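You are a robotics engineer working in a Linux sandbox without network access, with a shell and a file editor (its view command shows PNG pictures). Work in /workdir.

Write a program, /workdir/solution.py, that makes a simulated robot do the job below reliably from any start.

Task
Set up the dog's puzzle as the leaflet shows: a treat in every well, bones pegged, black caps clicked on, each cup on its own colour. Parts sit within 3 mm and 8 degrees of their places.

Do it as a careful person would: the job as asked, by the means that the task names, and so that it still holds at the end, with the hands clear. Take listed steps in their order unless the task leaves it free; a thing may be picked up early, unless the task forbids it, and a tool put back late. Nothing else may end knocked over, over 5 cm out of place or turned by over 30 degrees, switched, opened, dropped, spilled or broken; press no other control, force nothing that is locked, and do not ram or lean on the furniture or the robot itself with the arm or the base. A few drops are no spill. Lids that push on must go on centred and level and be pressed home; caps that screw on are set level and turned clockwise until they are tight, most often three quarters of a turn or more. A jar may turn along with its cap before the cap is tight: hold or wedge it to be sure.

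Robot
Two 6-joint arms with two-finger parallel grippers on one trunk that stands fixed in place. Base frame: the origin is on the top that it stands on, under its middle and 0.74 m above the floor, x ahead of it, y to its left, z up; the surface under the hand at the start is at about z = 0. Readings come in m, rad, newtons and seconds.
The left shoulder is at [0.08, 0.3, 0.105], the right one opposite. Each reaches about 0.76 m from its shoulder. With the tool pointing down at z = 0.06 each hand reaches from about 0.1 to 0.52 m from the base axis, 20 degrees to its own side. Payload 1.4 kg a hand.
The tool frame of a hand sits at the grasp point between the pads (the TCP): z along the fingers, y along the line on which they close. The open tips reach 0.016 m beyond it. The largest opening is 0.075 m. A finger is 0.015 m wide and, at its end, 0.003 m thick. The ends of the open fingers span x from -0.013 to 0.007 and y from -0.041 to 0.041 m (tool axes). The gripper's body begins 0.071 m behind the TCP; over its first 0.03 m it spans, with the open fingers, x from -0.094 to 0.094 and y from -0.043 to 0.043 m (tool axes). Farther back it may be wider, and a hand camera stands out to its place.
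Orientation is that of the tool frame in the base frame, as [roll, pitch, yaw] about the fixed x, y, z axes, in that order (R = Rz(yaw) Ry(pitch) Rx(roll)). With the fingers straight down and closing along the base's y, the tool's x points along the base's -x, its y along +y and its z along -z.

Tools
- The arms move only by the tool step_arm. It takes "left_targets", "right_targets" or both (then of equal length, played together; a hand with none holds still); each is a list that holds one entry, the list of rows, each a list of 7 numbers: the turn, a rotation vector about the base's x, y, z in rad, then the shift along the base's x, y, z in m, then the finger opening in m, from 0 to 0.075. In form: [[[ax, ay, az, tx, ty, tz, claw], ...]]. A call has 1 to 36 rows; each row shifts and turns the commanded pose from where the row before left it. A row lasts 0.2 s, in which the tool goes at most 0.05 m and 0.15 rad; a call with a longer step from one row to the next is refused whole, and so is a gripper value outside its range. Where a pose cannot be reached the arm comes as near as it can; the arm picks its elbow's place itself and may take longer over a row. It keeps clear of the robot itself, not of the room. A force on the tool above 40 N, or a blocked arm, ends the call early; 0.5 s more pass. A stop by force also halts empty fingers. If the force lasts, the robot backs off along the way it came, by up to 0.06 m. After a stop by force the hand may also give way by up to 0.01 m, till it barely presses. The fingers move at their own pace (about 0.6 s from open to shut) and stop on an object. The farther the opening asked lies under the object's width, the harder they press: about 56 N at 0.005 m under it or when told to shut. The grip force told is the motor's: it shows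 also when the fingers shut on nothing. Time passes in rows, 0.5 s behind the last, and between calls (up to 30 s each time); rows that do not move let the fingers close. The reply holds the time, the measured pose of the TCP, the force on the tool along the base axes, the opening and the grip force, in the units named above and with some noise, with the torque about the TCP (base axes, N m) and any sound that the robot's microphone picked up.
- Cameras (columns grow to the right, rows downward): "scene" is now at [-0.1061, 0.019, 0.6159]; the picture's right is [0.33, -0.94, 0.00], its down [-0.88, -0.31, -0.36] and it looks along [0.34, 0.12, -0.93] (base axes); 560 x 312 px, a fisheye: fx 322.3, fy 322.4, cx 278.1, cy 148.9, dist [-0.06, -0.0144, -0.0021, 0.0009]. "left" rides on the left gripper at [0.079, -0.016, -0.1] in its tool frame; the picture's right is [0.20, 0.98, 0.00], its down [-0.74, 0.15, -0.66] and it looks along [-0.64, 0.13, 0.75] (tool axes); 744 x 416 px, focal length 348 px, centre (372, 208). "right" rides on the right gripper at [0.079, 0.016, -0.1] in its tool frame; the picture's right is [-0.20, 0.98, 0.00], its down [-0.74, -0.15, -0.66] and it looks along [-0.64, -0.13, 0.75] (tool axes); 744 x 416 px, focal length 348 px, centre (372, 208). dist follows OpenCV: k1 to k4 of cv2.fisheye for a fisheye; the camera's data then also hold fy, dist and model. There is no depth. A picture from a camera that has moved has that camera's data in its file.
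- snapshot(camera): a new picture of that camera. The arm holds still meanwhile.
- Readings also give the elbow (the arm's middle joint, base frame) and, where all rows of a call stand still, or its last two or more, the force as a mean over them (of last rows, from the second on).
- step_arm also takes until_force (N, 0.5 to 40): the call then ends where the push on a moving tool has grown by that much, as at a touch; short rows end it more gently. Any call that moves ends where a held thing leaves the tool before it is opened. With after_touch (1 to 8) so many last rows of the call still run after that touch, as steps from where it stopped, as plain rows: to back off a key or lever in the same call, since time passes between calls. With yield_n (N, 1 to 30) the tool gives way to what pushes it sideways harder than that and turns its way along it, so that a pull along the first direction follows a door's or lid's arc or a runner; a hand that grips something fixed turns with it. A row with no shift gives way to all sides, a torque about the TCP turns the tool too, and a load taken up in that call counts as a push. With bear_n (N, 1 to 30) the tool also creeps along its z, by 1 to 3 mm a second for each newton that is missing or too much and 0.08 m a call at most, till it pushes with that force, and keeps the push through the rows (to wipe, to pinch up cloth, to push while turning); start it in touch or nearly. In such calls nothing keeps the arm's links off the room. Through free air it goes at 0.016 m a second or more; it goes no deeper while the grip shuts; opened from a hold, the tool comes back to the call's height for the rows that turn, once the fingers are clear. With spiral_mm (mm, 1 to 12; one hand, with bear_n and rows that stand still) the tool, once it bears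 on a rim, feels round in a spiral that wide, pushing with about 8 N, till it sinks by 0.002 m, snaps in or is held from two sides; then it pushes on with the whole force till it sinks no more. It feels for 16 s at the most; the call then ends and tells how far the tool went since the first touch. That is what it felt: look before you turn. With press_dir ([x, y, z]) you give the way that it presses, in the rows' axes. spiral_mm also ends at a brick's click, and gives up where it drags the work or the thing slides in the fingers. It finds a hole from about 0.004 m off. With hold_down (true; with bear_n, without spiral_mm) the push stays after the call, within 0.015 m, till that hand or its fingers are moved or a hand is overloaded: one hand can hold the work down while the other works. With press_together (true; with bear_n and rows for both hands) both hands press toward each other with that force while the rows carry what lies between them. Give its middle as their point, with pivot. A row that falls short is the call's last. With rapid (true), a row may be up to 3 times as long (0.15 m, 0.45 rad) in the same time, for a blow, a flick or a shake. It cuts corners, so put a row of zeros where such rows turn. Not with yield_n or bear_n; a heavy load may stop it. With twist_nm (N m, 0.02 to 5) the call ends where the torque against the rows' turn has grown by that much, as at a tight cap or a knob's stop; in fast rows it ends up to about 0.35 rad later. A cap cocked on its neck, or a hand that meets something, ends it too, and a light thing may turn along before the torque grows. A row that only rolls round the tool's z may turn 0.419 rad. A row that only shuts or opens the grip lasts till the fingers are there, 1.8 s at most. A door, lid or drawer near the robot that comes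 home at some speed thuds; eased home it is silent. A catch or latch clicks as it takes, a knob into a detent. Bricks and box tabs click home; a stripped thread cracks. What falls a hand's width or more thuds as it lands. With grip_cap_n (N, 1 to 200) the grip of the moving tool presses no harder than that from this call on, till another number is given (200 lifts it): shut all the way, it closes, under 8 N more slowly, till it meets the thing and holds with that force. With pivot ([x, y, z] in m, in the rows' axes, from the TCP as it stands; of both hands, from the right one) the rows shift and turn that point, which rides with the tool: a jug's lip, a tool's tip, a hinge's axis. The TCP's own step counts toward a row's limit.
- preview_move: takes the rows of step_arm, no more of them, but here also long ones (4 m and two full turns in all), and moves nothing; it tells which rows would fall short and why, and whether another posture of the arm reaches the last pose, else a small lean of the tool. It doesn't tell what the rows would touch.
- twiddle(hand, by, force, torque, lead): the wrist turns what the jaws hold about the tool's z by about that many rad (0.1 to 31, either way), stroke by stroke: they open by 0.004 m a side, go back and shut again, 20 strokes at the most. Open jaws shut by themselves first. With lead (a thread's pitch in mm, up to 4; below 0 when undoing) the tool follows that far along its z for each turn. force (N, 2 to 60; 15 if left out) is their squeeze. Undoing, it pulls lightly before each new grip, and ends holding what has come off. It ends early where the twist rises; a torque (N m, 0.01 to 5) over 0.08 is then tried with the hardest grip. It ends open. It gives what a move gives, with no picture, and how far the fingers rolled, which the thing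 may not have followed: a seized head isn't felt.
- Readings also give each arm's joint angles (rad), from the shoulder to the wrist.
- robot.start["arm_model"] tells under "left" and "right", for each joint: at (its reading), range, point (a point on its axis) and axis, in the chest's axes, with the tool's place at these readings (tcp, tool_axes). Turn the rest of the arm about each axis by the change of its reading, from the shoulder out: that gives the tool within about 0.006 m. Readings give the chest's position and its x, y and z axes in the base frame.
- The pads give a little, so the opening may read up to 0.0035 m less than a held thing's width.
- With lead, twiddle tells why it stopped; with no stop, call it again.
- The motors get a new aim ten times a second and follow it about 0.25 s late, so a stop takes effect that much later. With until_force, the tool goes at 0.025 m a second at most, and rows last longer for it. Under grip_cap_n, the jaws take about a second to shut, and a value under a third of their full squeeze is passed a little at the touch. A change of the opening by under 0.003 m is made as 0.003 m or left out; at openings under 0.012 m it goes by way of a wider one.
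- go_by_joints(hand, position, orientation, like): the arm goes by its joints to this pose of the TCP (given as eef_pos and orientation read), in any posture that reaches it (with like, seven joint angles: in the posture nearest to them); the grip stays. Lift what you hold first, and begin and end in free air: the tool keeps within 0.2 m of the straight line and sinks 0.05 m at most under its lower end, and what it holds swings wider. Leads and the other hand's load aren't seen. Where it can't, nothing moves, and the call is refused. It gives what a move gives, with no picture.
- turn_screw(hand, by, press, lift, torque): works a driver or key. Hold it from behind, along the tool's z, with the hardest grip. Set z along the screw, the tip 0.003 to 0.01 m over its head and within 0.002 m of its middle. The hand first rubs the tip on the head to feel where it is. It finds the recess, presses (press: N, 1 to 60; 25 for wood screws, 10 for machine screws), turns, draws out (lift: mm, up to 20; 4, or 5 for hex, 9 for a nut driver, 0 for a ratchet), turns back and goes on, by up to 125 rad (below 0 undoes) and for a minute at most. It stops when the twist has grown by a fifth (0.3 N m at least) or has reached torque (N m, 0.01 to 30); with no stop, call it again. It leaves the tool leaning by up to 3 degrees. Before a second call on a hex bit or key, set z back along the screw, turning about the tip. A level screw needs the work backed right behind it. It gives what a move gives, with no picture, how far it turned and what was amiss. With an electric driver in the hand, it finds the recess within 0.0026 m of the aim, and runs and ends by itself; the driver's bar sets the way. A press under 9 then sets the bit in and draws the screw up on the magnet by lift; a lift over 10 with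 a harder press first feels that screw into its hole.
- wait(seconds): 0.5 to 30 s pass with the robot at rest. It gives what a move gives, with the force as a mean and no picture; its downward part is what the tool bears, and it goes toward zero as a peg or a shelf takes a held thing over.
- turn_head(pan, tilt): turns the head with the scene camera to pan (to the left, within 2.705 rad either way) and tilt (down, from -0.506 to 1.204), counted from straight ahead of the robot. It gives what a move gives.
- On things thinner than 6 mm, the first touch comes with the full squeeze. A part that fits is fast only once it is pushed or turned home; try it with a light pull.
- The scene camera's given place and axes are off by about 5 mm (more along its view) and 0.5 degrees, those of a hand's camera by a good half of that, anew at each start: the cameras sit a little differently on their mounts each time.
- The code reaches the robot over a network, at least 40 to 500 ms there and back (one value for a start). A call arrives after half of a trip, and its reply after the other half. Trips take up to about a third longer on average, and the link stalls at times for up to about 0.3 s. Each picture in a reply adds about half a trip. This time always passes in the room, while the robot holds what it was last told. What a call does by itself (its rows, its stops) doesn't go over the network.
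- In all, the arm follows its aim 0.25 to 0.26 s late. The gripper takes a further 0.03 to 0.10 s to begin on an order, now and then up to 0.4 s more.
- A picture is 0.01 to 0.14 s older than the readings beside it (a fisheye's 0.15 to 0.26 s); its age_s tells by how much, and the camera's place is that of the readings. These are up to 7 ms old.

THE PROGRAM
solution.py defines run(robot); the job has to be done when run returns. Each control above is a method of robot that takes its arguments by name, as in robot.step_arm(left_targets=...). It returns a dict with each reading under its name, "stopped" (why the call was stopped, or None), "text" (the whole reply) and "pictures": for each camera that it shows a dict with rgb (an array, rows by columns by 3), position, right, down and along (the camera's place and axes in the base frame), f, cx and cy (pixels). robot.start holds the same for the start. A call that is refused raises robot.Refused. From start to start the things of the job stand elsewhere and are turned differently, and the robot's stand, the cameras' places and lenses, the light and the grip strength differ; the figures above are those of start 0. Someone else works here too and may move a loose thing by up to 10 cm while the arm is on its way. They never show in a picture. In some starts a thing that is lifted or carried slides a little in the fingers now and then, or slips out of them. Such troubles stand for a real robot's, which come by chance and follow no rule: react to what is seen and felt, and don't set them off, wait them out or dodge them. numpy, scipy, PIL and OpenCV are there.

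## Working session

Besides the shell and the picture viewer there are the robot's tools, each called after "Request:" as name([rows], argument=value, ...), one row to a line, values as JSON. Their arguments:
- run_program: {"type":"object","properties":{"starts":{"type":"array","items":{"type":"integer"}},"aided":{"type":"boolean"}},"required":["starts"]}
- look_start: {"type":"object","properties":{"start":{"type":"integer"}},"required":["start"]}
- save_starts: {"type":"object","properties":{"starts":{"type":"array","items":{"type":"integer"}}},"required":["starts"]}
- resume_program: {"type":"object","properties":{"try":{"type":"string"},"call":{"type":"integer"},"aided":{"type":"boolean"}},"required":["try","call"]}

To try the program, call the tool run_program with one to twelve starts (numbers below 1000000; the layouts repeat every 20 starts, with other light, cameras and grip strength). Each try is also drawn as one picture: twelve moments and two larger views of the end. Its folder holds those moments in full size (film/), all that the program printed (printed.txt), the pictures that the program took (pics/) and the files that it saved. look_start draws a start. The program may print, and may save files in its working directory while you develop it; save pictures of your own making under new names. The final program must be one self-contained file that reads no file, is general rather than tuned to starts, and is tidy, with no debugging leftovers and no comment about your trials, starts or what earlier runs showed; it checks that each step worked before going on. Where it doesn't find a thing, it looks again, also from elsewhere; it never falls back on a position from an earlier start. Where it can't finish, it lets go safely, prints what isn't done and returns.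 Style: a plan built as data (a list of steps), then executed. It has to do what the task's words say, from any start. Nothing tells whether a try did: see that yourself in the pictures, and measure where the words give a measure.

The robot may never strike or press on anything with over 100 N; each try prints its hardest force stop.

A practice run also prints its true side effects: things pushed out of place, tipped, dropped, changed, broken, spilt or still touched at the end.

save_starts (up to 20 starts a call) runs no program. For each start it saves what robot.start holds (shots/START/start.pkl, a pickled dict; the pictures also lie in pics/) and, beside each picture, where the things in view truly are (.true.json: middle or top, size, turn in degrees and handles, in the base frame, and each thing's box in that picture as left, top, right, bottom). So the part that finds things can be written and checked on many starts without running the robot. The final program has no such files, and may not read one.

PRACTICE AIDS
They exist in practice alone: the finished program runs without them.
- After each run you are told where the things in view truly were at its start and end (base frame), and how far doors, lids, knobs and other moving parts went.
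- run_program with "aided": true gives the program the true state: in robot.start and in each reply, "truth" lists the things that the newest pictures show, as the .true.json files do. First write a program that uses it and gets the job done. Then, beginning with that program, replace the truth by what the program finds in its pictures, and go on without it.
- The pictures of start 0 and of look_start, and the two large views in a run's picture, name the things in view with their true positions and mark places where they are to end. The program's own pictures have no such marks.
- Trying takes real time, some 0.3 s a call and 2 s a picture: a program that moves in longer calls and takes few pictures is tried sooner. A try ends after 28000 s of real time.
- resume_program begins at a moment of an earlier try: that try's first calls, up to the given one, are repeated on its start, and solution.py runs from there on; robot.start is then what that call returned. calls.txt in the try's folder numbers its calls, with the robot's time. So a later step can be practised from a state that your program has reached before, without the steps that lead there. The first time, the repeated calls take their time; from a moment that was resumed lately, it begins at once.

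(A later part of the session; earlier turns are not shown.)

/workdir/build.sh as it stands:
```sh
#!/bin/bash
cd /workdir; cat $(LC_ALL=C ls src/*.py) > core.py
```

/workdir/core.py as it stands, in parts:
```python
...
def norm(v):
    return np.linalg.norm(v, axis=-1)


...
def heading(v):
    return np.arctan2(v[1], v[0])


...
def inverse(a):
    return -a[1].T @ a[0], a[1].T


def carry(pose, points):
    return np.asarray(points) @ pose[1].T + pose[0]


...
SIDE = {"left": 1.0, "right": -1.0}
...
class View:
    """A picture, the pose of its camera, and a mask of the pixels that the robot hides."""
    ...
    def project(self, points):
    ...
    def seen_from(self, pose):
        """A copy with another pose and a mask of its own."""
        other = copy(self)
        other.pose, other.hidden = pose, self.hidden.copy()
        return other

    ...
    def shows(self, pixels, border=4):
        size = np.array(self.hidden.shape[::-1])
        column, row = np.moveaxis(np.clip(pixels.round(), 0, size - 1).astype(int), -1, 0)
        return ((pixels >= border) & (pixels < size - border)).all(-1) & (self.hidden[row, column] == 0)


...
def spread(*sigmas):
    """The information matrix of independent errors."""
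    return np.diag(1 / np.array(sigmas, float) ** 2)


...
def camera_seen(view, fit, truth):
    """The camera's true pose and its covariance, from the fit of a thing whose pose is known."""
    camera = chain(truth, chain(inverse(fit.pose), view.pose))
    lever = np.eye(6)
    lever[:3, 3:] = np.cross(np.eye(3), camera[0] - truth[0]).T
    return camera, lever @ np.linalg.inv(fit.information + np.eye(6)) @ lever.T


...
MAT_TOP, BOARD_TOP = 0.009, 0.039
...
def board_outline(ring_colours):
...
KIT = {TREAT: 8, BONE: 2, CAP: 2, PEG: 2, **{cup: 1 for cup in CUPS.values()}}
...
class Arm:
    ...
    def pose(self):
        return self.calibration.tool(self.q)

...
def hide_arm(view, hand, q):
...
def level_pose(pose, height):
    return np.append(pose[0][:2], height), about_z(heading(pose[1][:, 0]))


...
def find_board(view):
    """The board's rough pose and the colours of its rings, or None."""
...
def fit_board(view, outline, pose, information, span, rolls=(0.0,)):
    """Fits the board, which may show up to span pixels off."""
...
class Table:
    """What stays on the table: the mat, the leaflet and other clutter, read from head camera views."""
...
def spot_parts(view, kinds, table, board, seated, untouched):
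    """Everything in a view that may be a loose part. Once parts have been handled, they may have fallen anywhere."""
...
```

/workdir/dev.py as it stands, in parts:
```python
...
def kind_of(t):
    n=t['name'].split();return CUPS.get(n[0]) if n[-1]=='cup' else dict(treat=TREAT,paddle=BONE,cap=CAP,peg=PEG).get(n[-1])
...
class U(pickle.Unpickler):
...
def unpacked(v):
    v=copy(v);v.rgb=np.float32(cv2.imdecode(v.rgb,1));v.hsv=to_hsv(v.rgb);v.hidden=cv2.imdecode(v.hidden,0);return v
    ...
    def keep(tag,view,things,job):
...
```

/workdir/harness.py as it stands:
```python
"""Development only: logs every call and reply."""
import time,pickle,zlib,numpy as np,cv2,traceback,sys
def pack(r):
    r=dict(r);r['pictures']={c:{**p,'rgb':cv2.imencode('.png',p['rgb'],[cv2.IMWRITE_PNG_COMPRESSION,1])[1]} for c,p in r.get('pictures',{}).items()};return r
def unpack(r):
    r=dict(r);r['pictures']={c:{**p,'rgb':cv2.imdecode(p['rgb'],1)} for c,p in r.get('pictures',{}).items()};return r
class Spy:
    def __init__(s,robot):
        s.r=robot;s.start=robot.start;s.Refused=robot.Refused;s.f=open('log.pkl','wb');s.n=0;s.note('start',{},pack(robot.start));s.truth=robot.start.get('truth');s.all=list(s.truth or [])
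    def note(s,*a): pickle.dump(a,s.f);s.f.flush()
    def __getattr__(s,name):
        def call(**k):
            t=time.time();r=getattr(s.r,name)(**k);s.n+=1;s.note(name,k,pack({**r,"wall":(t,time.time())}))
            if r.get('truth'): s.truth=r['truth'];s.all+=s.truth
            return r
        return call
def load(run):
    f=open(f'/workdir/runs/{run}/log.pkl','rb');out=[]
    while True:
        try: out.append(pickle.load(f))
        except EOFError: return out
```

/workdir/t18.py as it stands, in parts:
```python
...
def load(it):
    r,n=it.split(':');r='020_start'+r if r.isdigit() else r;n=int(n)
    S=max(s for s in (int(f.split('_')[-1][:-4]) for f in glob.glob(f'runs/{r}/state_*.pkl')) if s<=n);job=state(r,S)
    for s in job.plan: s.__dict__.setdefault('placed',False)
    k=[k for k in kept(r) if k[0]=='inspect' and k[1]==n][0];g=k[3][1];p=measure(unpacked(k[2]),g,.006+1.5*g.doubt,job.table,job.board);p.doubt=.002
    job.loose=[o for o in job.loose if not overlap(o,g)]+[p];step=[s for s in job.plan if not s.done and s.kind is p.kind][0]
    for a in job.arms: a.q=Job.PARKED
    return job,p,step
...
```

```bash
cd /workdir; sed -n 331,650p src/g_job.py
```

```text
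    # Handling parts

    def inspect(self, arm, part):
        """Updates a part from a close look; where that leaves doubt, from a second one."""
        for second in (False, True):
            view = arm.look()
            found = measure(view, part, 0.006 + 1.5 * part.doubt, self.table, self.board)
            keep('inspect', view, [found, part], self)  #D
            log('  seen', found.kind.name, '%.2f' % found.score, found.pose[0] * 1000, 'tilt %d' % np.degrees(found.tilt), 'moved', (found.pose[0] - part.pose[0]) * 1000)  #D
            as_before = (part.doubt < 0.004 and norm(found.pose[0] - part.pose[0]) < 0.008
                         and angle_between(found.pose[1][:, 2], part.pose[1][:, 2]) < 0.3)
            if found.score > self.SURE / (1 + 2 * as_before):
                part.pose, part.sag, part.score, part.doubt = found.pose, found.sag, 1.0, 0.002
                return
            self.in_vain.append((view.pose[0], part.pose[0]))
            if second or found.score < self.SURE / 2:
                self.refuted.append(part)
                self.loose.remove(part)
                raise Trouble(f"the {part.kind.name} is not where it was seen")
            arm = self.face(part.pose[0])

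    def approach(self, part, choose):
        """Looks at a part till the hand is just over the grasp of the move that is then chosen. Gives that move, or None."""
        move = choose()
        if move and move.arm not in self.calibrated:
            self.use(move.arm)
            move = choose()
        for _ in range(5):
            if move:
                arm = move.arm
                self.use(arm)
                arm.opening = min(move.width + FINGER_PLAY + 2 * part.doubt, FULL_GAP)
                self.travel(arm, backed_off(move.take, RISE))
            else:
                arm = self.face(part.pose[0])
            self.inspect(arm, part)
            move = choose()
            if move is None:
                return None
            miss = difference(backed_off(move.take, RISE), move.arm.pose)
            if norm(miss[:3]) < 0.02 and norm(miss[3:]) < 0.35:
                return move
        raise Trouble(f"the looks at the {part.kind.name} don't agree")

    def make_room(self, part, step):
        """Moves aside a neighbour that keeps the hands from a part."""
        neighbours = [other for other in self.loose if other.firm and not overlap(part, other) and norm(other.pose[0] - part.pose[0]) < 0.2]
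        for other in sorted(neighbours, key=lambda other: norm(other.pose[0] - part.pose[0]))[:5]:
            move = self.choose_move(part, step, other) and self.approach(other, lambda: self.move_aside(other, part))
            if move:
                self.take(move, other)
                self.set_down(move)
                return
        self.stuck.append(part)
        raise Trouble(f"no arm can move the {part.kind.name}")

    def take(self, move, part):
        """Grips a part, lifts it and sees how it sits in the fingers."""
        arm, self.move = move.arm, move
        log('  take', arm.hand, 'grasp', move.grasp, 'cost %.2f' % move.cost, 'q', arm.q)  #D
        arm.opening = move.width + FINGER_PLAY
        tool, pose = (shifted(pose, -Z * part.sag) for pose in (move.take, move.source.pose))
        arm.slide(backed_off(tool, 0.025))
        arm.settle(tool, within=0.0015)
        if norm(carry(tool, PAD) - carry(arm.pose, PAD)) > 0.007:
            arm.refused.append(arm.q)
            arm.adrift = True
            raise Trouble(f"the {arm.hand} hand doesn't get down to the {part.kind.name}")
        position, axes = chain(inverse(arm.pose), pose)
        self.loose.remove(part)
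        arm.set_fingers(0.0, rows=5, grip_cap_n=part.kind.squeeze)
        log('  grip gap %.1f' % (arm.gap * 1000), 'in hand', position * 1000, arm.reply[arm.hand + '_finger_force'])  #D
        if not move.width - 0.005 < arm.gap < move.width + 0.003:
            raise Trouble(f"the fingers missed the {part.kind.name}")
        planned = chain(inverse(move.take), move.source.pose)[1]
        arm.held = Part(part.kind, (position * [1, 0, 1], about_y(turn_of(axes @ planned.T)[1]) @ planned))
        arm.rise(RISE)
        self.look_at_held(arm, arm.look())

    def release(self, arm, rise=RISE, width=0.0):
        arm.held = None
        arm.set_fingers(max(arm.gap, width) + FINGER_PLAY)
        arm.rise(rise)

    def look_at_held(self, arm, view):
        """Measures how the part sits in the fingers."""
        found = measure_held(view, arm.calibration.mount, arm.held)
        keep('held', view, [Part(found.kind, chain(arm.pose, found.pose)), Part(found.kind, chain(arm.pose, arm.held.pose))], self)  #D
        d = difference(found.pose, arm.held.pose); log('  held %.2f' % found.score, d[:3] * 1000, np.degrees(d[3:]))  #D
        if found.score > 0.25:
            arm.held = found

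    def tool_for(self, arm, pose):
        """The tool pose that gives the held part a pose; a round part keeps its spin."""
        axes = arm.pose[1] @ arm.held.pose[1]
        axes = swing(axes[:, 2], pose[1][:, 2]) @ axes if arm.held.kind.round else pose[1]
        return chain((pose[0], axes), inverse(arm.held.pose))

    def set_down(self, move):
        """Leaves the held part at a stopover; higher than planned if it has slid down in the fingers."""
        arm, kind = move.arm, move.arm.held.kind
        self.travel(arm, shifted(move.leave, Z * RISE))
        self.look_at_held(arm, arm.look())
        lowest = carry(chain(move.leave, arm.held.pose), kind.shape.corners)[:, 2].min()
        tool = shifted(move.leave, Z * max(move.goal.floor - lowest, -0.001))
        arm.slide(shifted(tool, Z * 0.015))
        arm.settle(tool, within=0.0015)
        part = Part(kind, move.goal.rest, 1.0, 0.005)
        self.loose.append(part)
        self.release(arm)
        return part

    def board_in(self, view, covered=None):
        """The board as a hand camera's view shows it, but for what a part covers."""
        view = self.without_parts(view)
        if covered:
            view.hide(carry(covered.pose, covered.kind.shape.corners), margin=4)
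        fit = fit_board(view, self.outline, self.board, spread(0.003, 0.003, 0.0015, 0.006, 0.006, 0.015), 16)
        d = difference(fit.pose, self.board); log('  board %.2f %d' % (fit.score, fit.count), d[:3] * 1000, np.degrees(d[3:]))  #D
        keep('board', view, [(self.outline, fit.pose)], self)  #D
        if fit.score < 0.25:
            raise Trouble("the board is not where it was seen")
        return fit.pose

    def seated_in(self, view, step, board):
        """The fit of a part that should be on its seat."""
        shape, seat, view = step.kind.shape, self.seat(step, board), self.without_parts(view, step)

        def outline(eye):
            samples = shape(eye)
            return samples[samples[:, 2] > shape.low[2] + step.sunk - 1e-4]

        if step.kind.round:
            shifts, scores = search_shifts(view, outline, seat, 24)
            start = view.on_plane(view.project(seat[0]) + shifts[scores.argmax()], seat[0][2]), seat[1]
        else:
            start = max(((seat[0], about_z(yaw) @ seat[1]) for yaw in np.arange(-0.36, 0.37, 0.03)),
                        key=lambda pose: search_shifts(view, outline, pose, 2)[1].max())
        fit = max((fit_outline([view], outline, pose, spread(0.002, 0.002, 0.001, 0.01, 0.01, 0.1), (8, 5, 3, 2, 2))
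                   for pose in (seat, start)), key=lambda fit: fit.score)
        d = difference(fit.pose, seat); log('  seated', step.name, '%.2f %d' % (fit.score, fit.count), d[:3] * 1000, np.degrees(d[3:]))  #D
        keep('after', view, [Part(step.kind, fit.pose)], self)  #D
        return fit

    def line_up(self, arm, step):
        """Brings the held part just over its seat. Gives the tool's pose there, and the seat's offset from a turned bone."""
        for look in range(3 if step.push else 1):
            view = arm.look()
            board = self.board_in(view, Part(step.kind, chain(arm.pose, arm.held.pose)))
            if step.kind in CUPS.values():
                view.hide_line(carry(board, step.seat * [1, 1, 0] + RING_RADIUS * level(np.arange(48) * np.pi / 24)))
            self.look_at_held(arm, view)
            view.hide(carry(chain(arm.pose, arm.held.pose), step.kind.shape.corners), margin=3)
            seat = wanted = self.seat(step, board)
            if step.bone:
                bone = self.seated_in(view, step.bone, board)
                if bone.score < 0.25:
                    raise Trouble(f"{step.bone.name} is not in its place")
                seat = carry(bone.pose, step.seat - step.bone.seat), board[1]
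                wanted = bone.pose[0] + board[1] @ (step.seat - step.bone.seat), board[1]
            tool, tip = self.tool_for(arm, seat), carry(arm.held.pose, -Z * step.kind.half)
            if norm(difference(tool, arm.pose)[3:]) > 0.3:
                raise Trouble(f"the {step.kind.name} has swung in the fingers")
            miss = norm((carry(tool, tip) - carry(arm.pose, tip))[:2])
            log('  miss %.1f' % (miss * 1000))  #D
            if look and miss < 0.001:
                break
            arm.settle(shifted(tool, Z * (step.entry + 0.003)), tip, within=0.0007 if step.push else 0.0012)
        return tool, (wanted[0] - seat[0]) * [1, 1, 0]

    def insert(self, arm, step, tool, offset):
        """Takes the held part down to its seat. Tells whether it got there."""
        def short():
            return (arm.pose[0] - tool[0])[2] - step.fall

        def bear(force, *more, **options):
            log('   short', difference(arm.pose, tool)[:3] * 1000)  #D
            arm.bear(force, min(int(max(short(), 0.008) / 0.002) + 3, 36), *more, **options)
            log('   then ', difference(arm.pose, tool)[:3] * 1000)  #D

        if not step.push:
            arm.slide(shifted(tool, Z * step.fall), pace=0.003)
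            return short() < 0.003
        arm.heard = ""
        bear(min(step.push, 4.0))
        if short() > max(step.entry - 0.004, 0.0045):
            if step.kind in CUPS.values():
                return False
            bear(8.0, spiral_mm=4)
            if short() > step.entry - 0.005:
                return False
        if short() > 0.004 and norm(offset) > 0.001:
            bear(3.0, offset + 0.003 * unit(offset))
        if step.kind is CAP:
            for force in (step.push, step.push + 8.0):
                if "snap" not in arm.heard and short() > -0.006 and norm((arm.pose[0] - tool[0])[:2]) < 0.005:
                    bear(force)
            bear(1.0)
            step.snapped = "snap" in arm.heard
            return step.snapped
        if short() > 0.0035:
            bear(step.push + 3.0)
        return short() < 0.0035 and norm((arm.pose[0] - tool[0] - offset)[:2]) < 0.006

    def check(self, arm, step):
        """Whether the hand's camera shows the step's part on its seat."""
        view, seat = arm.look(), self.seat(step)
        self.in_vain.append((view.pose[0], seat[0]))
        if step.kind is TREAT:
            board = self.board_in(view)
            for post in POSTS:
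                view.hide(carry(board, post + turned((6, 0), (6, 37)).reshape(-1, 3)), margin=1)
            keep('after', view, [Part(TREAT, self.seat(step, board))], self)  #D
            return well_is_filled(view, self.seat(step, board), board[0][2] + step.seat[2] + step.entry - TREAT.half)
        board = self.board_in(view, Part(step.kind, seat))
        fit = self.seated_in(view, step, board)
        miss = difference(fit.pose, self.seat(step, board))
        return fit.score > 0.27 and norm(miss[:2]) < 0.004 and abs(miss[2]) < 0.0035 and (step.kind.round or abs(miss[5]) < 0.25)

    def put(self, move, step):
        """Carries the held part to its seat, puts it in, lets go and has a look."""
        arm, leave, step.placed = move.arm, move.leave, False
        if norm(difference(chain(move.take, arm.held.pose), move.source.pose)[3:]) > 0.14:
            as_held = Grasps(step.kind, [(*inverse(arm.held.pose), move.width, 0.0)])
            leave = self.goal(step, move.goal.room, as_held).tool(arm, 0)
        if leave is None:
            raise Trouble(f"the {step.kind.name} sits askew in the fingers")
        self.travel(arm, shifted(leave, Z * move.goal.rise))
        for _ in range(4):
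            tool, offset = self.line_up(arm, step)
            if self.insert(arm, step, tool, offset):
                break
            arm.rise(tool[0][2] + step.entry + HOVER - arm.pose[0][2])
        else:
            raise Trouble(f"the {step.kind.name} doesn't go in")
        step.placed = True
        self.release(arm, 0.02)
        step.done = self.check(arm, step)
        arm.rise(0.02)
        step.done = step.done or self.check(self.face(self.seat(step)[0]), step)
        if not step.done:
            raise Trouble(f"the {step.kind.name} is not on its seat")

    # Going through the plan

    def carry_out(self, step):
        keep('step', step, None, self)  #D
        if self.move and self.move.goal.step is step and step.kind is not CAP or step.snapped:
            step.done = self.check(self.face(self.seat(step)[0]), step)
            if step.done:
                return
        part = self.choose_part(step)
        for _ in range(6):
            move = self.approach(part, lambda: self.choose_move(part, step))
            if move is None:
                self.make_room(part, step)
                continue
            self.take(move, part)
            if move.goal.step:
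                return self.put(move, step)
            part = self.set_down(move)
        raise Trouble(f"the {step.kind.name} doesn't come to lie handily")

    def let_go(self):
        """Frees the hands; a part that is still held is set down at a free spot."""
        for arm in self.arms:
            if arm.opening == 0 and (arm.held is None or arm.gap < self.move.width - 0.006):
                self.release(arm, 0.03, self.move.width)
            if arm.adrift:
                arm.rise(0.03)
            if arm.held:
                grasp, part = self.move.grasp, Part(arm.held.kind, chain(arm.pose, arm.held.pose))
                stops = sorted(self.stopovers(part, self.room()), key=lambda stop: stop[0].costs(arm)[grasp] + stop[2])
                moves = (Move(arm, grasp, self.move.source, leave) for leave, _, _ in stops)
                move = next((move for move in moves if move.leave is not None), None)
                if move is None:
                    raise Trouble(f"there is no free spot for the {part.kind.name}")
                self.set_down(move)

    def lower_and_let_go(self):
        """The last resort for a part that found no free spot: down till it touches, and open."""
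        for arm in self.arms:
            if arm.held:
                arm.bear(2.0, 36)
                self.release(arm)

    def attempt(self, step=None):
        """Carries out a step, or just gets its bearings; looks and tries again where that goes wrong."""
        for _ in range(self.ATTEMPTS):
            try:
                if self.stale:
                    self.let_go()
                    self.survey(thorough=self.table is None)
                if step:
                    self.carry_out(step)
                else:
                    self.search(KIT)
                return True
            except (Trouble, self.robot.Refused) as trouble:
                print(f"{step.name if step else 'survey'}: {trouble}")
                self.stale = True
                self.troubles = getattr(self, 'troubles', 0) + 1  #D
                if self.troubles > MOST_TROUBLES: return False  #D
        return False

    def run(self):
        if self.attempt():
            all(self.attempt(step) for step in self.plan if not step.done)
        left = [step.name for step in self.plan if not step.done]
        if left or not self.plan:
            print("Not done:", ", ".join(left) or "everything")
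        for tidy_up in (self.let_go, self.let_go, self.lower_and_let_go, *(partial(self.park, arm) for arm in self.arms)):
            try:
                tidy_up()
            except (Trouble, self.robot.Refused) as trouble:
                print(f"While clearing the hands: {trouble}")


def run(robot):
    Job(robot).run()
```

```bash
cd /workdir; ./build.sh; cat > t26.py <<'E'
from dev import *
import glob
rows=[]
for r in sorted(glob.glob('runs/021_*')+glob.glob('runs/020_*')+glob.glob('runs/019_*')):
    r=r[5:]
    try: f=open(f'/workdir/runs/{r}/keep.pkl','rb')
    except: continue
    k=None
    while True:
        try: e=U(f).load()
        except EOFError: break
        if e[0]=='survey' and e[2].fisheye is not None: k=e;break
    if k is None: continue
    v=unpacked(k[2]);board=k[5]
    T=Table([v],board);m=T.mat
    print(r,carry(inverse(board),m[0][0])[:2]*1000,m[1][:2]*1000,'%.1f'%np.degrees(heading(m[0][1][:,0])-heading(board[1][:,0])),len(T.boxes),len(T.columns),flush=True)
E
timeout 550 python3 t26.py
```

```text
019_start1 [35.   0.1] [162. 391.] 0.2 1 1097
019_start10 [36. -1.] [163. 392.] 0.0 1 1125
019_start11 [35. -2.] [162. 391.] 0.0 1 1115
019_start13 [36.  -1.1] [163. 392.] -0.2 1 1264
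019_start14 [34. -1.] [163. 392.] 0.0 1 1067
019_start15 [35.  -2.9] [164. 394.] 0.2 1 1255
019_start18 [35.  3.] [162. 392.] 0.0 1 1094
019_start19 [35.  -0.1] [162. 391.] -0.2 1 1038
019_start3 [35. -2.] [162. 391.] 0.0 1 1095
019_start5 [36.  1.] [163. 392.] 0.0 1 1058
019_start6 [34.   2.1] [163. 393.] 0.2 1 1262
019_start9 [36.  -0.9] [165. 394.] 0.2 1 1085
020_start1 [35.  0.] [162. 391.] 0.0 1 1095
020_start10 [36.  -1.9] [163. 393.] 0.2 1 1116
020_start11 [35. -2.] [162. 391.] 0.0 1 1122
020_start13 [36.  -1.1] [163. 392.] -0.2 1 1264
020_start14 [35. -1.] [162. 392.] 0.0 1 1066
020_start15 [36.  -2.9] [163. 394.] 0.2 1 1253
020_start18 [35.   0.9] [162. 392.] -0.2 1 1092
020_start19 [35.  -0.1] [162. 391.] -0.2 1 1036
020_start3 [35. -2.] [162. 391.] 0.0 1 1083
020_start5 [36.  1.] [163. 392.] 0.0 1 1062
020_start6 [35.  2.] [162. 393.] 0.0 1 1266
020_start9 [35. -1.] [164. 394.] 0.0 1 1084
021_start21 [35.  -0.9] [162. 392.] 0.2 1 1064
021_start23 [35. -2.] [162. 393.] 0.0 1 1074
021_start25 [35.  0.] [162. 391.] 0.0 1 1072
021_start26 [35.  1.] [162. 392.] 0.0 1 1230
021_start29 [35. -2.] [162. 391.] 0.0 1 1023
021_start30 [36. -3.] [161. 390.] 0.0 1 1088
021_start31 [35. -0.] [160. 391.] 0.0 1 1141
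021_start33 [35. -1.] [162. 392.] 0.0 1 1235
021_start34 [35. -1.] [162. 392.] 0.0 1 1057
021_start35 [36.  -1.9] [163. 393.] 0.2 1 1251
021_start38 [35.   0.1] [164. 393.] 0.2 1 1093
021_start39 [34.  0.] [161. 391.] 0.0 1 1084
```

```bash
cd /workdir; ls runs | tail -40 | tr '\n' ' '; ls shots | wc -l; ls shots/100 shots/100/pics; cat harness.py; cat lg.sh; cat ed.py; df -h /workdir | tail -1
```

```text
018_start2 018_start6 018_start7 018_start9 019_start1 019_start10 019_start11 019_start13 019_start14 019_start15 019_start18 019_start19 019_start3 019_start5 019_start6 019_start9 020_start1 020_start10 020_start11 020_start13 020_start14 020_start15 020_start18 020_start19 020_start3 020_start5 020_start6 020_start9 021_start21 021_start23 021_start25 021_start26 021_start29 021_start30 021_start31 021_start33 021_start34 021_start35 021_start38 021_start39 100
shots/100:
pics
start.pkl

shots/100/pics:
000_left.json
000_left.png
000_left.true.json
000_right.json
000_right.png
000_right.true.json
000_scene.json
000_scene.png
000_scene.true.json
"""Development only: logs every call and reply."""
import time,pickle,zlib,numpy as np,cv2,traceback,sys
def pack(r):
    r=dict(r);r['pictures']={c:{**p,'rgb':cv2.imencode('.png',p['rgb'],[cv2.IMWRITE_PNG_COMPRESSION,1])[1]} for c,p in r.get('pictures',{}).items()};return r
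def unpack(r):
    r=dict(r);r['pictures']={c:{**p,'rgb':cv2.imdecode(p['rgb'],1)} for c,p in r.get('pictures',{}).items()};return r
class Spy:
    def __init__(s,robot):
        s.r=robot;s.start=robot.start;s.Refused=robot.Refused;s.f=open('log.pkl','wb');s.n=0;s.note('start',{},pack(robot.start));s.truth=robot.start.get('truth');s.all=list(s.truth or [])
    def note(s,*a): pickle.dump(a,s.f);s.f.flush()
    def __getattr__(s,name):
        def call(**k):
            t=time.time();r=getattr(s.r,name)(**k);s.n+=1;s.note(name,k,pack({**r,"wall":(t,time.time())}))
            if r.get('truth'): s.truth=r['truth'];s.all+=s.truth
            return r
        return call
def load(run):
    f=open(f'/workdir/runs/{run}/log.pkl','rb');out=[]
    while True:
        try: out.append(pickle.load(f))
        except EOFError: return out
#!/bin/bash
# lg.sh RUN [from [to]]
awk -v a=${2:-0} -v b=${3:-99999} '{n=$1;gsub(/[\[\]]/,"",n); if(n+0>=a && n+0<=b) print}' runs/$1/log.txt | grep -v "${X:-settle\|options\|calib\|direct\|  held\|  board\|resync\|  well}" | cut -c1-${W:-170}
def sub(f,a,b,n=1):
    f='/workdir/src/'+f if '/' not in f else f
    s=open(f).read();assert a in s,(f,a);open(f,'w').write(s.replace(a,b,n))
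def between(f,a,b,new):
    f='/workdir/src/'+f if '/' not in f else f
    s=open(f).read();i=s.index(a);j=s.index(b,i+1) if b else len(s);open(f,'w').write(s[:i]+new+s[j:])
/dev/vda        252G  9.8G   72G  13% /
```

```bash
cd /workdir; cat > t27.py <<'E'
from dev import *
import sys
for n in range(int(sys.argv[1]),int(sys.argv[2])):
    s=pickle.load(open(f'shots/{n}/start.pkl','rb'))
    T=json.load(open(f'shots/{n}/pics/000_scene.true.json'))
    T=T if isinstance(T,list) else T.get('things',T)
    v=View(s['pictures']['scene'])
    for h in SIDE: hide_arm(v,h,np.delete(s[h+'_joint angles'],2))
    found=find_board(v)
    if found is None: print(n,'NO BOARD');continue
    o=board_outline(found[1])
    fit=fit_board(v,o,found[0],spread(0.02,0.02,0.006,0.009,0.009,0.1),10,(-0.04,0,0.04))
    board=level_pose(fit.pose,BOARD_TOP);head=camera_seen(v,fit,board)[0]
    v=v.seen_from(head)
    tb=Table([v],board);m=tb.mat
    parts=spot_parts(v,KIT,tb,board,[],True)
    out=[]
    used=set()
    for t in T:
        k=kind_of(t)
        if k is None: continue
        c=np.array(t['centre'])
        if not v.shows(v.project(c),8): continue
        near=[p for p in parts if p.kind is k and norm((p.pose[0]-c)[:2])<0.025]
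        used|={id(p) for p in near}
        sc=max([p.score for p in near],default=0)
        if sc<0.42: out.append('%s %.2f@%d,%d'%(k.name,sc,c[0]*1000,c[1]*1000))
    false=['F %s %.2f@%d,%d'%(p.kind.name,p.score,p.pose[0][0]*1000,p.pose[0][1]*1000) for p in parts if id(p) not in used and p.score>0.45]
    print(n,''.join(c[0] for c in found[1]),'%.2f'%fit.score,np.int32(carry(inverse(board),m[0][0])[:2]*1000),np.int32(m[1][:2]*1000),len(tb.boxes),len(tb.columns),'v%.2f'%np.median(v.hsv[...,2]),*out,*false,flush=True)
E
(timeout 560 python3 t27.py 100 140 > /tmp/a.txt 2>&1 &  timeout 560 python3 t27.py 140 180 > /tmp/b.txt 2>&1; wait); cat /tmp/a.txt /tmp/b.txt
```

```text
100 gryp 0.84 [34  0] [161 390] 1 583 v0.53 treat 0.30@228,188 treat 0.00@422,375 green cup 0.00@450,170 red cup 0.00@381,220 yellow cup 0.00@488,18 purple cup 0.00@365,371 peg 0.00@426,-21 bone 0.00@370,-280 F cap 0.81@257,-313 F cap 0.80@188,-226 F peg 0.60@219,181
101 gryp 0.86 [34  0] [162 392] 1 615 v0.50 treat 0.00@427,313 treat 0.00@354,351 green cup 0.00@460,75 yellow cup 0.00@425,162 purple cup 0.00@368,276 peg 0.00@448,-151 bone 0.00@370,-280 peg 0.00@440,-253 F cap 0.84@182,-210 F cap 0.57@146,-293
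102 gryp 0.84 [34  2] [161 388] 1 844 v0.47 treat 0.30@217,166 treat 0.00@362,340 treat 0.00@318,256 green cup 0.00@419,176 yellow cup 0.00@473,-7 purple cup 0.00@376,270 peg 0.00@472,-227 bone 0.00@370,-280 F cap 0.88@249,-298 F peg 0.50@214,161 F cap 0.48@291,-284
103 gryp 0.83 [34 14] [163 379] 1 590 v0.51 treat 0.30@199,188 treat 0.00@313,330 green cup 0.00@486,-122 red cup 0.00@450,245 yellow cup 0.00@474,72 purple cup 0.00@372,195 bone 0.00@408,-247 peg 0.00@422,-111 F cap 0.90@122,-181 F cap 0.82@166,-248 F peg 0.50@195,183 F bone 0.48@365,-243
104 gryp 0.86 [ 35 -80] [162 311] 1 974 v0.53 treat 0.00@230,320 treat 0.40@250,261 treat 0.00@324,385 treat 0.00@400,283 treat 0.39@298,255 treat 0.00@345,283 green cup 0.00@464,73 bone 0.00@455,-230 peg 0.00@493,-58 bone 0.00@370,-230 F cap 0.86@225,-323 F cap 0.64@146,-187
105 gryp 0.78 [34  0] [163 393] 1 796 v0.49 treat 0.00@412,289 treat 0.00@402,372 treat 0.00@521,211 green cup 0.00@376,189 red cup 0.00@350,280 yellow cup 0.00@456,105 peg 0.00@455,10 bone 0.00@370,-280 peg 0.00@388,-365 F cap 0.88@121,-173 F cap 0.76@164,-262
106 gryp 0.68 [35  0] [164 393] 0 603 v0.49 treat 0.00@231,448 treat 0.00@383,681 treat 0.00@446,679 green cup 0.00@442,422 red cup 0.00@410,552
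107 gryp 0.83 [35  0] [162 391] 1 615 v0.51 treat 0.00@262,371 treat 0.00@331,357 treat 0.00@390,318 treat 0.00@364,252 treat 0.00@499,253 green cup 0.00@492,134 yellow cup 0.00@408,188 purple cup 0.00@388,383 peg 0.00@452,29 F cap 0.89@223,-252 F cap 0.79@198,-208
108 gryp 0.80 [35  0] [163 393] 1 544 v0.47 treat 0.00@365,320 green cup 0.00@465,158 red cup 0.00@358,232 yellow cup 0.00@447,40 peg 0.00@449,-105 F cap 0.86@237,-322 F cap 0.85@243,-232
109 gryp 0.82 [35  0] [162 390] 1 490 v0.50 treat 0.00@371,305 treat 0.00@341,255 treat 0.00@335,358 green cup 0.00@483,108 red cup 0.00@464,223 peg 0.00@476,20 F cap 0.78@213,-194 F cap 0.75@201,-286
110 gryp 0.80 [35 -1] [164 393] 1 237 v0.52
111 gryp 0.79 [35  1] [162 390] 1 510 v0.45 F cap 0.51@299,-467
112 gryp 0.85 [35  0] [162 391] 1 584 v0.45 treat 0.00@314,277 treat 0.00@408,310 treat 0.00@446,239 green cup 0.00@475,153 red cup 0.00@358,218 yellow cup 0.00@470,-9 bone 0.00@470,-262 peg 0.00@450,-107 F cap 0.88@109,-174 F cap 0.88@259,-327
113 gryp 0.86 [34 -3] [161 392] 0 303 v0.56 F cap 0.92@48,-458 F cap 0.91@68,-532
114 gryp 0.86 [34  0] [161 391] 1 832 v0.49 treat 0.00@114,222 treat 0.00@383,277 green cup 0.00@409,161 yellow cup 0.00@428,-56 bone 0.00@424,-215 peg 0.00@427,39 peg 0.00@356,-230
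115 gryp 0.83 [35  0] [158 386] 0 459 v0.51 treat 0.37@114,-132 treat 0.30@190,8 treat 0.29@275,-27 treat 0.34@352,126 F cap 0.89@73,-460 F cap 0.88@89,-547 F peg 0.71@192,3 F peg 0.65@274,-31
116 gryp 0.83 [35  0] [160 390] 1 552 v0.55 treat 0.00@368,201 treat 0.00@361,334 green cup 0.00@484,93 red cup 0.00@394,266 yellow cup 0.00@465,-35 peg 0.00@454,-234 F cap 0.93@114,-161 F cap 0.88@221,-260
117 gryp 0.77 [35 -5] [162 383] 1 906 v0.44 treat 0.00@329,389
118 gryp 0.82 [34 51] [162 442] 1 818 v0.58 F cap 0.84@66,-83 F cap 0.78@182,-158 F treat 0.70@408,-398
119 gryp 0.84 [35 37] [162 351] 1 835 v0.47 treat 0.30@358,177 treat 0.00@453,170 green cup 0.00@450,61 purple cup 0.00@513,201 peg 0.00@427,-205 F cap 0.73@174,-224 F peg 0.51@349,177
120 gryp 0.78 [34  0] [163 392] 1 686 v0.42 treat 0.00@289,358 green cup 0.00@450,170 red cup 0.00@381,220 yellow cup 0.00@488,18 purple cup 0.00@365,371 peg 0.00@426,-21 F cap 0.85@259,-301 F cap 0.77@189,-216
121 gryp 0.85 [35 -1] [162 391] 1 678 v0.53 treat 0.00@520,268 treat 0.00@427,313 treat 0.00@354,351 green cup 0.00@460,75 red cup 0.00@490,198 yellow cup 0.00@425,162 purple cup 0.00@368,276 peg 0.00@448,-151 bone 0.00@370,-280 peg 0.00@440,-253 F cap 0.75@146,-289 F cap 0.72@186,-208
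122 gryp 0.81 [36 -1] [163 393] 1 788 v0.46 treat 0.00@362,340 treat 0.00@318,256 green cup 0.00@419,176 yellow cup 0.00@473,-7 purple cup 0.00@376,270 peg 0.00@472,-227 bone 0.00@370,-280 F cap 0.86@251,-301 F cap 0.81@27,-142
123 gryp 0.81 [34  0] [162 391] 1 887 v0.40 treat 0.30@199,188 green cup 0.00@486,-122 red cup 0.00@450,245 yellow cup 0.00@474,72 purple cup 0.00@372,195 bone 0.00@408,-247 peg 0.00@422,-111 F cap 0.91@117,-177 F cap 0.80@160,-250 F peg 0.62@194,187
124 gryp 0.82 [ 35 -83] [162 310] 1 950 v0.45 treat 0.00@230,320 treat 0.40@250,261 treat 0.00@324,385 treat 0.00@400,283 treat 0.39@298,255 treat 0.00@345,283 green cup 0.00@464,73 bone 0.00@455,-230 peg 0.00@493,-58 bone 0.00@370,-230 F cap 0.73@222,-323 F cap 0.52@152,-183
125 gryp 0.84 [35  0] [163 391] 1 674 v0.54 treat 0.00@273,221 treat 0.00@275,275 treat 0.00@412,289 treat 0.00@402,372 treat 0.00@521,211 green cup 0.00@376,189 red cup 0.00@350,280 yellow cup 0.00@456,105 purple cup 0.00@512,273 peg 0.00@455,10 bone 0.00@370,-280 peg 0.00@388,-365 F cap 0.82@125,-180 F cap 0.66@164,-264
126 gryp 0.80 [35  0] [160 388] 1 46 v0.43
127 gryp 0.84 [36  0] [163 392] 1 752 v0.44 treat 0.00@331,357 treat 0.00@390,318 treat 0.00@364,252 treat 0.00@499,253 green cup 0.00@492,134 yellow cup 0.00@408,188 purple cup 0.00@388,383 peg 0.00@452,29 F cap 0.87@219,-254 F cap 0.75@194,-210
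128 gryp 0.87 [36  0] [161 390] 1 830 v0.63 treat 0.00@365,320 green cup 0.00@465,158 red cup 0.00@358,232 yellow cup 0.00@447,40 peg 0.00@449,-105 F cap 0.92@237,-238 F cap 0.87@233,-331
129 gryp 0.82 [34  0] [158 387] 0 516 v0.51 treat 0.24@205,189 F peg 0.82@195,187 F cap 0.73@191,-282 F cap 0.68@207,-188 F bone 0.52@658,-1
130 gryp 0.80 [34 -1] [162 392] 1 153 v0.50 F cap 0.93@89,-447
131 gryp 0.78 [35  0] [160 389] 1 739 v0.58 F cap 0.52@295,-475
132 gryp 0.81 [37  0] [164 392] 1 844 v0.38 treat 0.00@314,277 treat 0.00@408,310 treat 0.00@446,239 green cup 0.00@475,153 red cup 0.00@358,218 yellow cup 0.00@470,-9 bone 0.00@470,-262 peg 0.00@450,-107 bone 0.00@370,-280 F cap 0.85@275,-327 F cap 0.84@117,-171
133 gryp 0.83 [34 -2] [161 391] 0 398 v0.53 treat 0.21@183,131 F cap 0.91@32,-457 F cap 0.89@46,-528
134 gryp 0.81 [33  0] [163 391] 1 622 v0.47 treat 0.00@383,277 green cup 0.00@409,161 yellow cup 0.00@428,-56 bone 0.00@424,-215 peg 0.00@427,39 peg 0.00@356,-230 F cap 0.46@218,178
135 gryp 0.82 [35  0] [162 390] 0 423 v0.59 F cap 0.94@66,-447 F cap 0.89@81,-528 F yellow cup 0.83@424,-277
136 gryp 0.76 [35  0] [165 393] 1 636 v0.39 treat 0.00@368,201 treat 0.00@361,334 green cup 0.00@484,93 red cup 0.00@394,266 yellow cup 0.00@465,-35 purple cup 0.00@480,262 peg 0.00@454,-234 bone 0.00@370,-280 F cap 0.81@122,-166 F cap 0.61@233,-270
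137 gryp 0.82 [35 -8] [164 384] 1 753 v0.52 green cup 0.00@435,146 bone 0.00@405,-230 peg 0.00@405,77 peg 0.00@333,-340 F cap 0.84@182,-309
138 gryp 0.82 [ 34 -33] [162 358] 1 879 v0.40 green cup 0.00@458,207 bone 0.00@455,-180 peg 0.00@448,38 bone 0.00@370,-180 peg 0.00@296,-242 F cap 0.76@184,-148
139 gryp 0.67 [35 39] [165 356] 1 561 v0.45 treat 0.00@358,177 treat 0.00@311,327 treat 0.00@335,253 treat 0.00@453,170 green cup 0.00@450,61 red cup 0.00@401,324 yellow cup 0.00@349,117 purple cup 0.00@513,201 peg 0.00@427,-205 peg 0.00@412,-434 F cap 0.85@178,-228 F cap 0.59@297,-272
140 gryp 0.80 [35 -1] [164 393] 1 690 v0.45 green cup 0.00@450,170 red cup 0.00@381,220 yellow cup 0.00@488,18 purple cup 0.00@365,371 peg 0.00@426,-21 bone 0.00@370,-280 F cap 0.84@265,-309 F cap 0.82@194,-224
141 gryp 0.82 [35  0] [162 392] 1 867 v0.48 treat 0.00@520,268 treat 0.00@427,313 treat 0.00@354,351 green cup 0.00@460,75 red cup 0.00@490,198 yellow cup 0.00@425,162 purple cup 0.00@368,276 peg 0.00@448,-151 peg 0.00@440,-253 F cap 0.71@180,-202 F treat 0.57@160,-305 F cap 0.45@291,-220
142 gryp 0.73 [34 13] [164 380] 1 529 v0.44 treat 0.00@362,340 treat 0.00@318,256 green cup 0.00@419,176 yellow cup 0.00@473,-7 purple cup 0.00@376,270 peg 0.00@472,-227 F cap 0.84@243,-306 F cap 0.83@17,-146
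143 gryp 0.84 [34  0] [161 390] 1 602 v0.46 treat 0.29@199,188 green cup 0.00@486,-122 red cup 0.00@450,245 yellow cup 0.00@474,72 purple cup 0.00@372,195 bone 0.00@408,-247 peg 0.00@422,-111 F cap 0.82@119,-168 F cap 0.76@162,-246 F peg 0.70@190,197
144 gryp 0.80 [36  1] [163 392] 1 888 v0.50 treat 0.00@400,283 green cup 0.00@464,73 bone 0.00@455,-230 peg 0.00@493,-58 bone 0.00@370,-230 F cap 0.84@217,-323 F cap 0.72@136,-183
145 gryp 0.86 [35  0] [162 391] 1 576 v0.46 treat 0.00@412,289 treat 0.00@402,372 treat 0.00@521,211 green cup 0.00@376,189 red cup 0.00@350,280 yellow cup 0.00@456,105 purple cup 0.00@512,273 peg 0.00@455,10 peg 0.00@388,-365 F cap 0.87@124,-168 F cap 0.79@166,-264
146 gryp 0.73 [35  0] [162 391] 1 768 v0.44
147 rypg 0.38 [35 74] [165 395] 1 777 v0.56 treat 0.00@331,357 treat 0.00@390,318 treat 0.00@364,252 treat 0.00@499,253 green cup 0.00@492,134 yellow cup 0.00@408,188 purple cup 0.00@388,383 peg 0.00@452,29 F cap 0.86@219,-250 F cap 0.78@194,-204 F green cup 0.52@264,80
148 gryp 0.77 [34  0] [164 393] 1 811 v0.52 treat 0.00@365,320 green cup 0.00@465,158 red cup 0.00@358,232 yellow cup 0.00@447,40 peg 0.00@449,-105 bone 0.00@370,-280 F cap 0.87@245,-319 F cap 0.82@249,-230
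149 gryp 0.85 [34 -2] [162 391] 1 843 v0.50 treat 0.00@277,375 treat 0.00@371,305 treat 0.00@341,255 treat 0.00@335,358 green cup 0.00@483,108 red cup 0.00@464,223 peg 0.00@476,20 F cap 0.81@198,-282 F cap 0.70@210,-190
150 gryp 0.81 [35  0] [162 390] 1 630 v0.49 F bone 0.48@390,-432
151 gryp 0.81 [35  0] [162 392] 1 107 v0.45 F treat 0.85@95,-78 F cap 0.49@301,-415
152 gryp 0.78 [35 -1] [164 393] 1 776 v0.45 treat 0.00@314,277 treat 0.00@408,310 treat 0.00@446,239 treat 0.00@301,355 green cup 0.00@475,153 red cup 0.00@358,218 yellow cup 0.00@470,-9 bone 0.00@470,-262 peg 0.00@450,-107 F cap 0.90@257,-333 F cap 0.87@101,-172
153 gryp 0.80 [35  0] [162 393] 0 537 v0.54 treat 0.31@183,131 treat 0.00@467,-35 F cap 0.90@32,-518 F cap 0.87@13,-449 F treat 0.50@431,-40
154 gryp 0.82 [34  0] [162 390] 1 737 v0.52 treat 0.41@114,222 treat 0.00@383,277 green cup 0.00@409,161 yellow cup 0.00@428,-56 bone 0.00@424,-215 peg 0.00@427,39 peg 0.00@356,-230 F cap 0.51@148,144
155 gryp 0.76 [34  0] [162 391] 0 363 v0.42 peg 0.00@342,-583 F cap 0.89@67,-451 F cap 0.81@83,-539
156 gryp 0.78 [35  0] [164 393] 1 867 v0.65 treat 0.00@368,201 treat 0.00@361,334 green cup 0.00@484,93 red cup 0.00@394,266 yellow cup 0.00@465,-35 peg 0.00@454,-234 bone 0.00@370,-280 F cap 0.84@115,-165 F cap 0.84@225,-264
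157 gryp 0.84 [35 -8] [160 382] 1 759 v0.51 treat 0.00@329,389
158 gryp 0.84 [35  0] [162 390] 1 732 v0.62 F cap 0.76@176,-152
159 gryp 0.75 [35 39] [166 356] 1 558 v0.53 treat 0.38@311,327 treat 0.00@453,170 green cup 0.00@450,61 purple cup 0.00@513,201 peg 0.00@427,-205 peg 0.00@412,-434 F cap 0.80@170,-234 F bone 0.52@414,-725 F cap 0.51@295,299
160 gryp 0.82 [33  0] [157 386] 1 588 v0.42 purple cup 0.40@365,371 F cap 0.85@269,-302 F cap 0.76@200,-218
161 gryp 0.85 [35 84] [162 307] 1 693 v0.47 treat 0.00@272,202 treat 0.00@246,373 treat 0.00@246,250 treat 0.00@520,268 treat 0.00@427,313 treat 0.00@354,351 treat 0.00@293,144 green cup 0.00@460,75 red cup 0.00@490,198 yellow cup 0.00@425,162 purple cup 0.00@368,276 peg 0.00@448,-151 bone 0.00@370,-280 peg 0.00@440,-253 F treat 0.85@121,120 F cap 0.76@176,-206
162 gryp 0.86 [35  0] [162 391] 1 470 v0.59 treat 0.00@217,166 treat 0.00@273,270 treat 0.00@362,340 treat 0.00@318,256 treat 0.00@308,203 treat 0.00@293,144 green cup 0.00@419,176 yellow cup 0.00@473,-7 purple cup 0.00@376,270 peg 0.00@472,-227 bone 0.00@370,-280
163 gryp 0.85 [34  0] [164 393] 1 577 v0.51 green cup 0.00@486,-122 red cup 0.00@450,245 yellow cup 0.00@474,72 purple cup 0.00@372,195 bone 0.00@408,-247 peg 0.00@422,-111 F cap 0.85@116,-164 F cap 0.80@160,-238 F bone 0.47@369,-238
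164 gryp 0.83 [ 34 -78] [161 313] 1 688 v0.51 treat 0.00@230,320 treat 0.40@250,261 treat 0.00@324,385 treat 0.00@400,283 treat 0.00@298,255 treat 0.00@345,283 green cup 0.00@464,73 yellow cup 0.00@344,218 bone 0.00@455,-230 peg 0.00@493,-58 bone 0.00@370,-230 peg 0.00@297,-311
165 gryp 0.86 [34  1] [161 390] 1 520 v0.52 treat 0.00@273,221 treat 0.00@275,275 treat 0.00@412,289 treat 0.00@402,372 treat 0.00@521,211 green cup 0.00@376,189 red cup 0.00@350,280 yellow cup 0.00@456,105 purple cup 0.00@512,273 peg 0.00@455,10 bone 0.00@370,-280 peg 0.00@388,-365 F cap 0.87@113,-158 F cap 0.82@154,-250
166 gryp 0.66 [36  0] [165 394] 1 323 v0.41 treat 0.00@383,681
167 gryp 0.81 [35  0] [164 393] 1 578 v0.51 treat 0.25@262,371 treat 0.00@331,357 treat 0.00@390,318 treat 0.00@364,252 treat 0.00@499,253 green cup 0.00@492,134 yellow cup 0.00@408,188 purple cup 0.00@388,383 peg 0.00@452,29 F cap 0.70@229,-250 F cap 0.64@204,-210
168 gryp 0.85 [35  0] [162 392] 1 676 v0.57 treat 0.00@365,320 green cup 0.00@465,158 red cup 0.00@358,232 yellow cup 0.00@447,40 peg 0.00@449,-105 bone 0.00@370,-280 F cap 0.85@231,-323 F cap 0.82@235,-234
169 gryp 0.90 [36  0] [159 390] 1 589 v0.56 treat 0.00@277,375 treat 0.00@232,301 treat 0.00@371,305 treat 0.00@292,261 treat 0.00@341,255 treat 0.00@335,358 green cup 0.00@483,108 red cup 0.00@464,223 yellow cup 0.00@319,159 peg 0.00@476,20 bone 0.00@370,-280
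170 gryp 0.84 [36  0] [161 388] 1 143 v0.45 treat 0.00@159,-89 F treat 0.65@343,-595
171 gryp 0.80 [35 93] [163 298] 0 261 v0.61 peg 0.37@305,-430 F green cup 0.75@449,-334
172 gryp 0.83 [36  0] [162 392] 1 581 v0.44 treat 0.00@408,310 treat 0.00@446,239 green cup 0.00@475,153 red cup 0.00@358,218 yellow cup 0.00@470,-9 bone 0.00@470,-262 peg 0.00@450,-107 bone 0.00@370,-280 F cap 0.87@105,-167 F cap 0.87@261,-325
173 gryp 0.78 [35 -3] [162 392] 0 375 v0.54 F cap 0.93@60,-518 F cap 0.89@42,-449 F bone 0.48@319,-571
174 rypg 0.38 [37 -9] [166 313] 1 766 v0.49 treat 0.00@383,277 treat 0.00@269,275 green cup 0.00@409,161 yellow cup 0.00@428,-56 bone 0.00@424,-215 peg 0.00@427,39 peg 0.00@356,-230 F cap 0.57@239,-238 F green cup 0.46@218,123
175 gryp 0.82 [34  0] [164 393] 0 284 v0.58 F cap 0.90@69,-455 F cap 0.82@83,-537
176 gryp 0.83 [35  0] [162 390] 1 865 v0.45 treat 0.00@368,201 treat 0.00@361,334 treat 0.28@298,205 green cup 0.00@484,93 red cup 0.00@394,266 yellow cup 0.00@465,-35 peg 0.00@454,-234 bone 0.00@370,-280 F cap 0.84@132,-173 F cap 0.73@239,-268 F peg 0.70@304,199
177 gryp 0.84 [36 -7] [161 381] 1 835 v0.51 F treat 0.75@402,-437
178 gryp 0.86 [ 36 -33] [161 360] 1 515 v0.54 F treat 0.83@399,-397 F treat 0.83@376,-436 F cap 0.78@174,-150
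179 gryp 0.88 [35 96] [163 295] 1 746 v0.55 treat 0.00@240,295 treat 0.00@250,137 treat 0.00@276,200 treat 0.00@358,177 treat 0.00@311,327 treat 0.00@335,253 treat 0.00@453,170 green cup 0.00@450,61 yellow cup 0.00@349,117 purple cup 0.00@513,201 peg 0.00@427,-205 bone 0.00@370,-330
```

```bash
cd /workdir; python3 -c "
import cv2,numpy as np
a=[cv2.resize(cv2.imread(f'shots/{n}/pics/000_scene.png'),None,fx=1.5,fy=1.5) for n in (147,174,139,166)]
cv2.imwrite('v/b.png',np.vstack([np.hstack(a[:2]),np.hstack(a[2:])]))"
```

```text
(no output)
```

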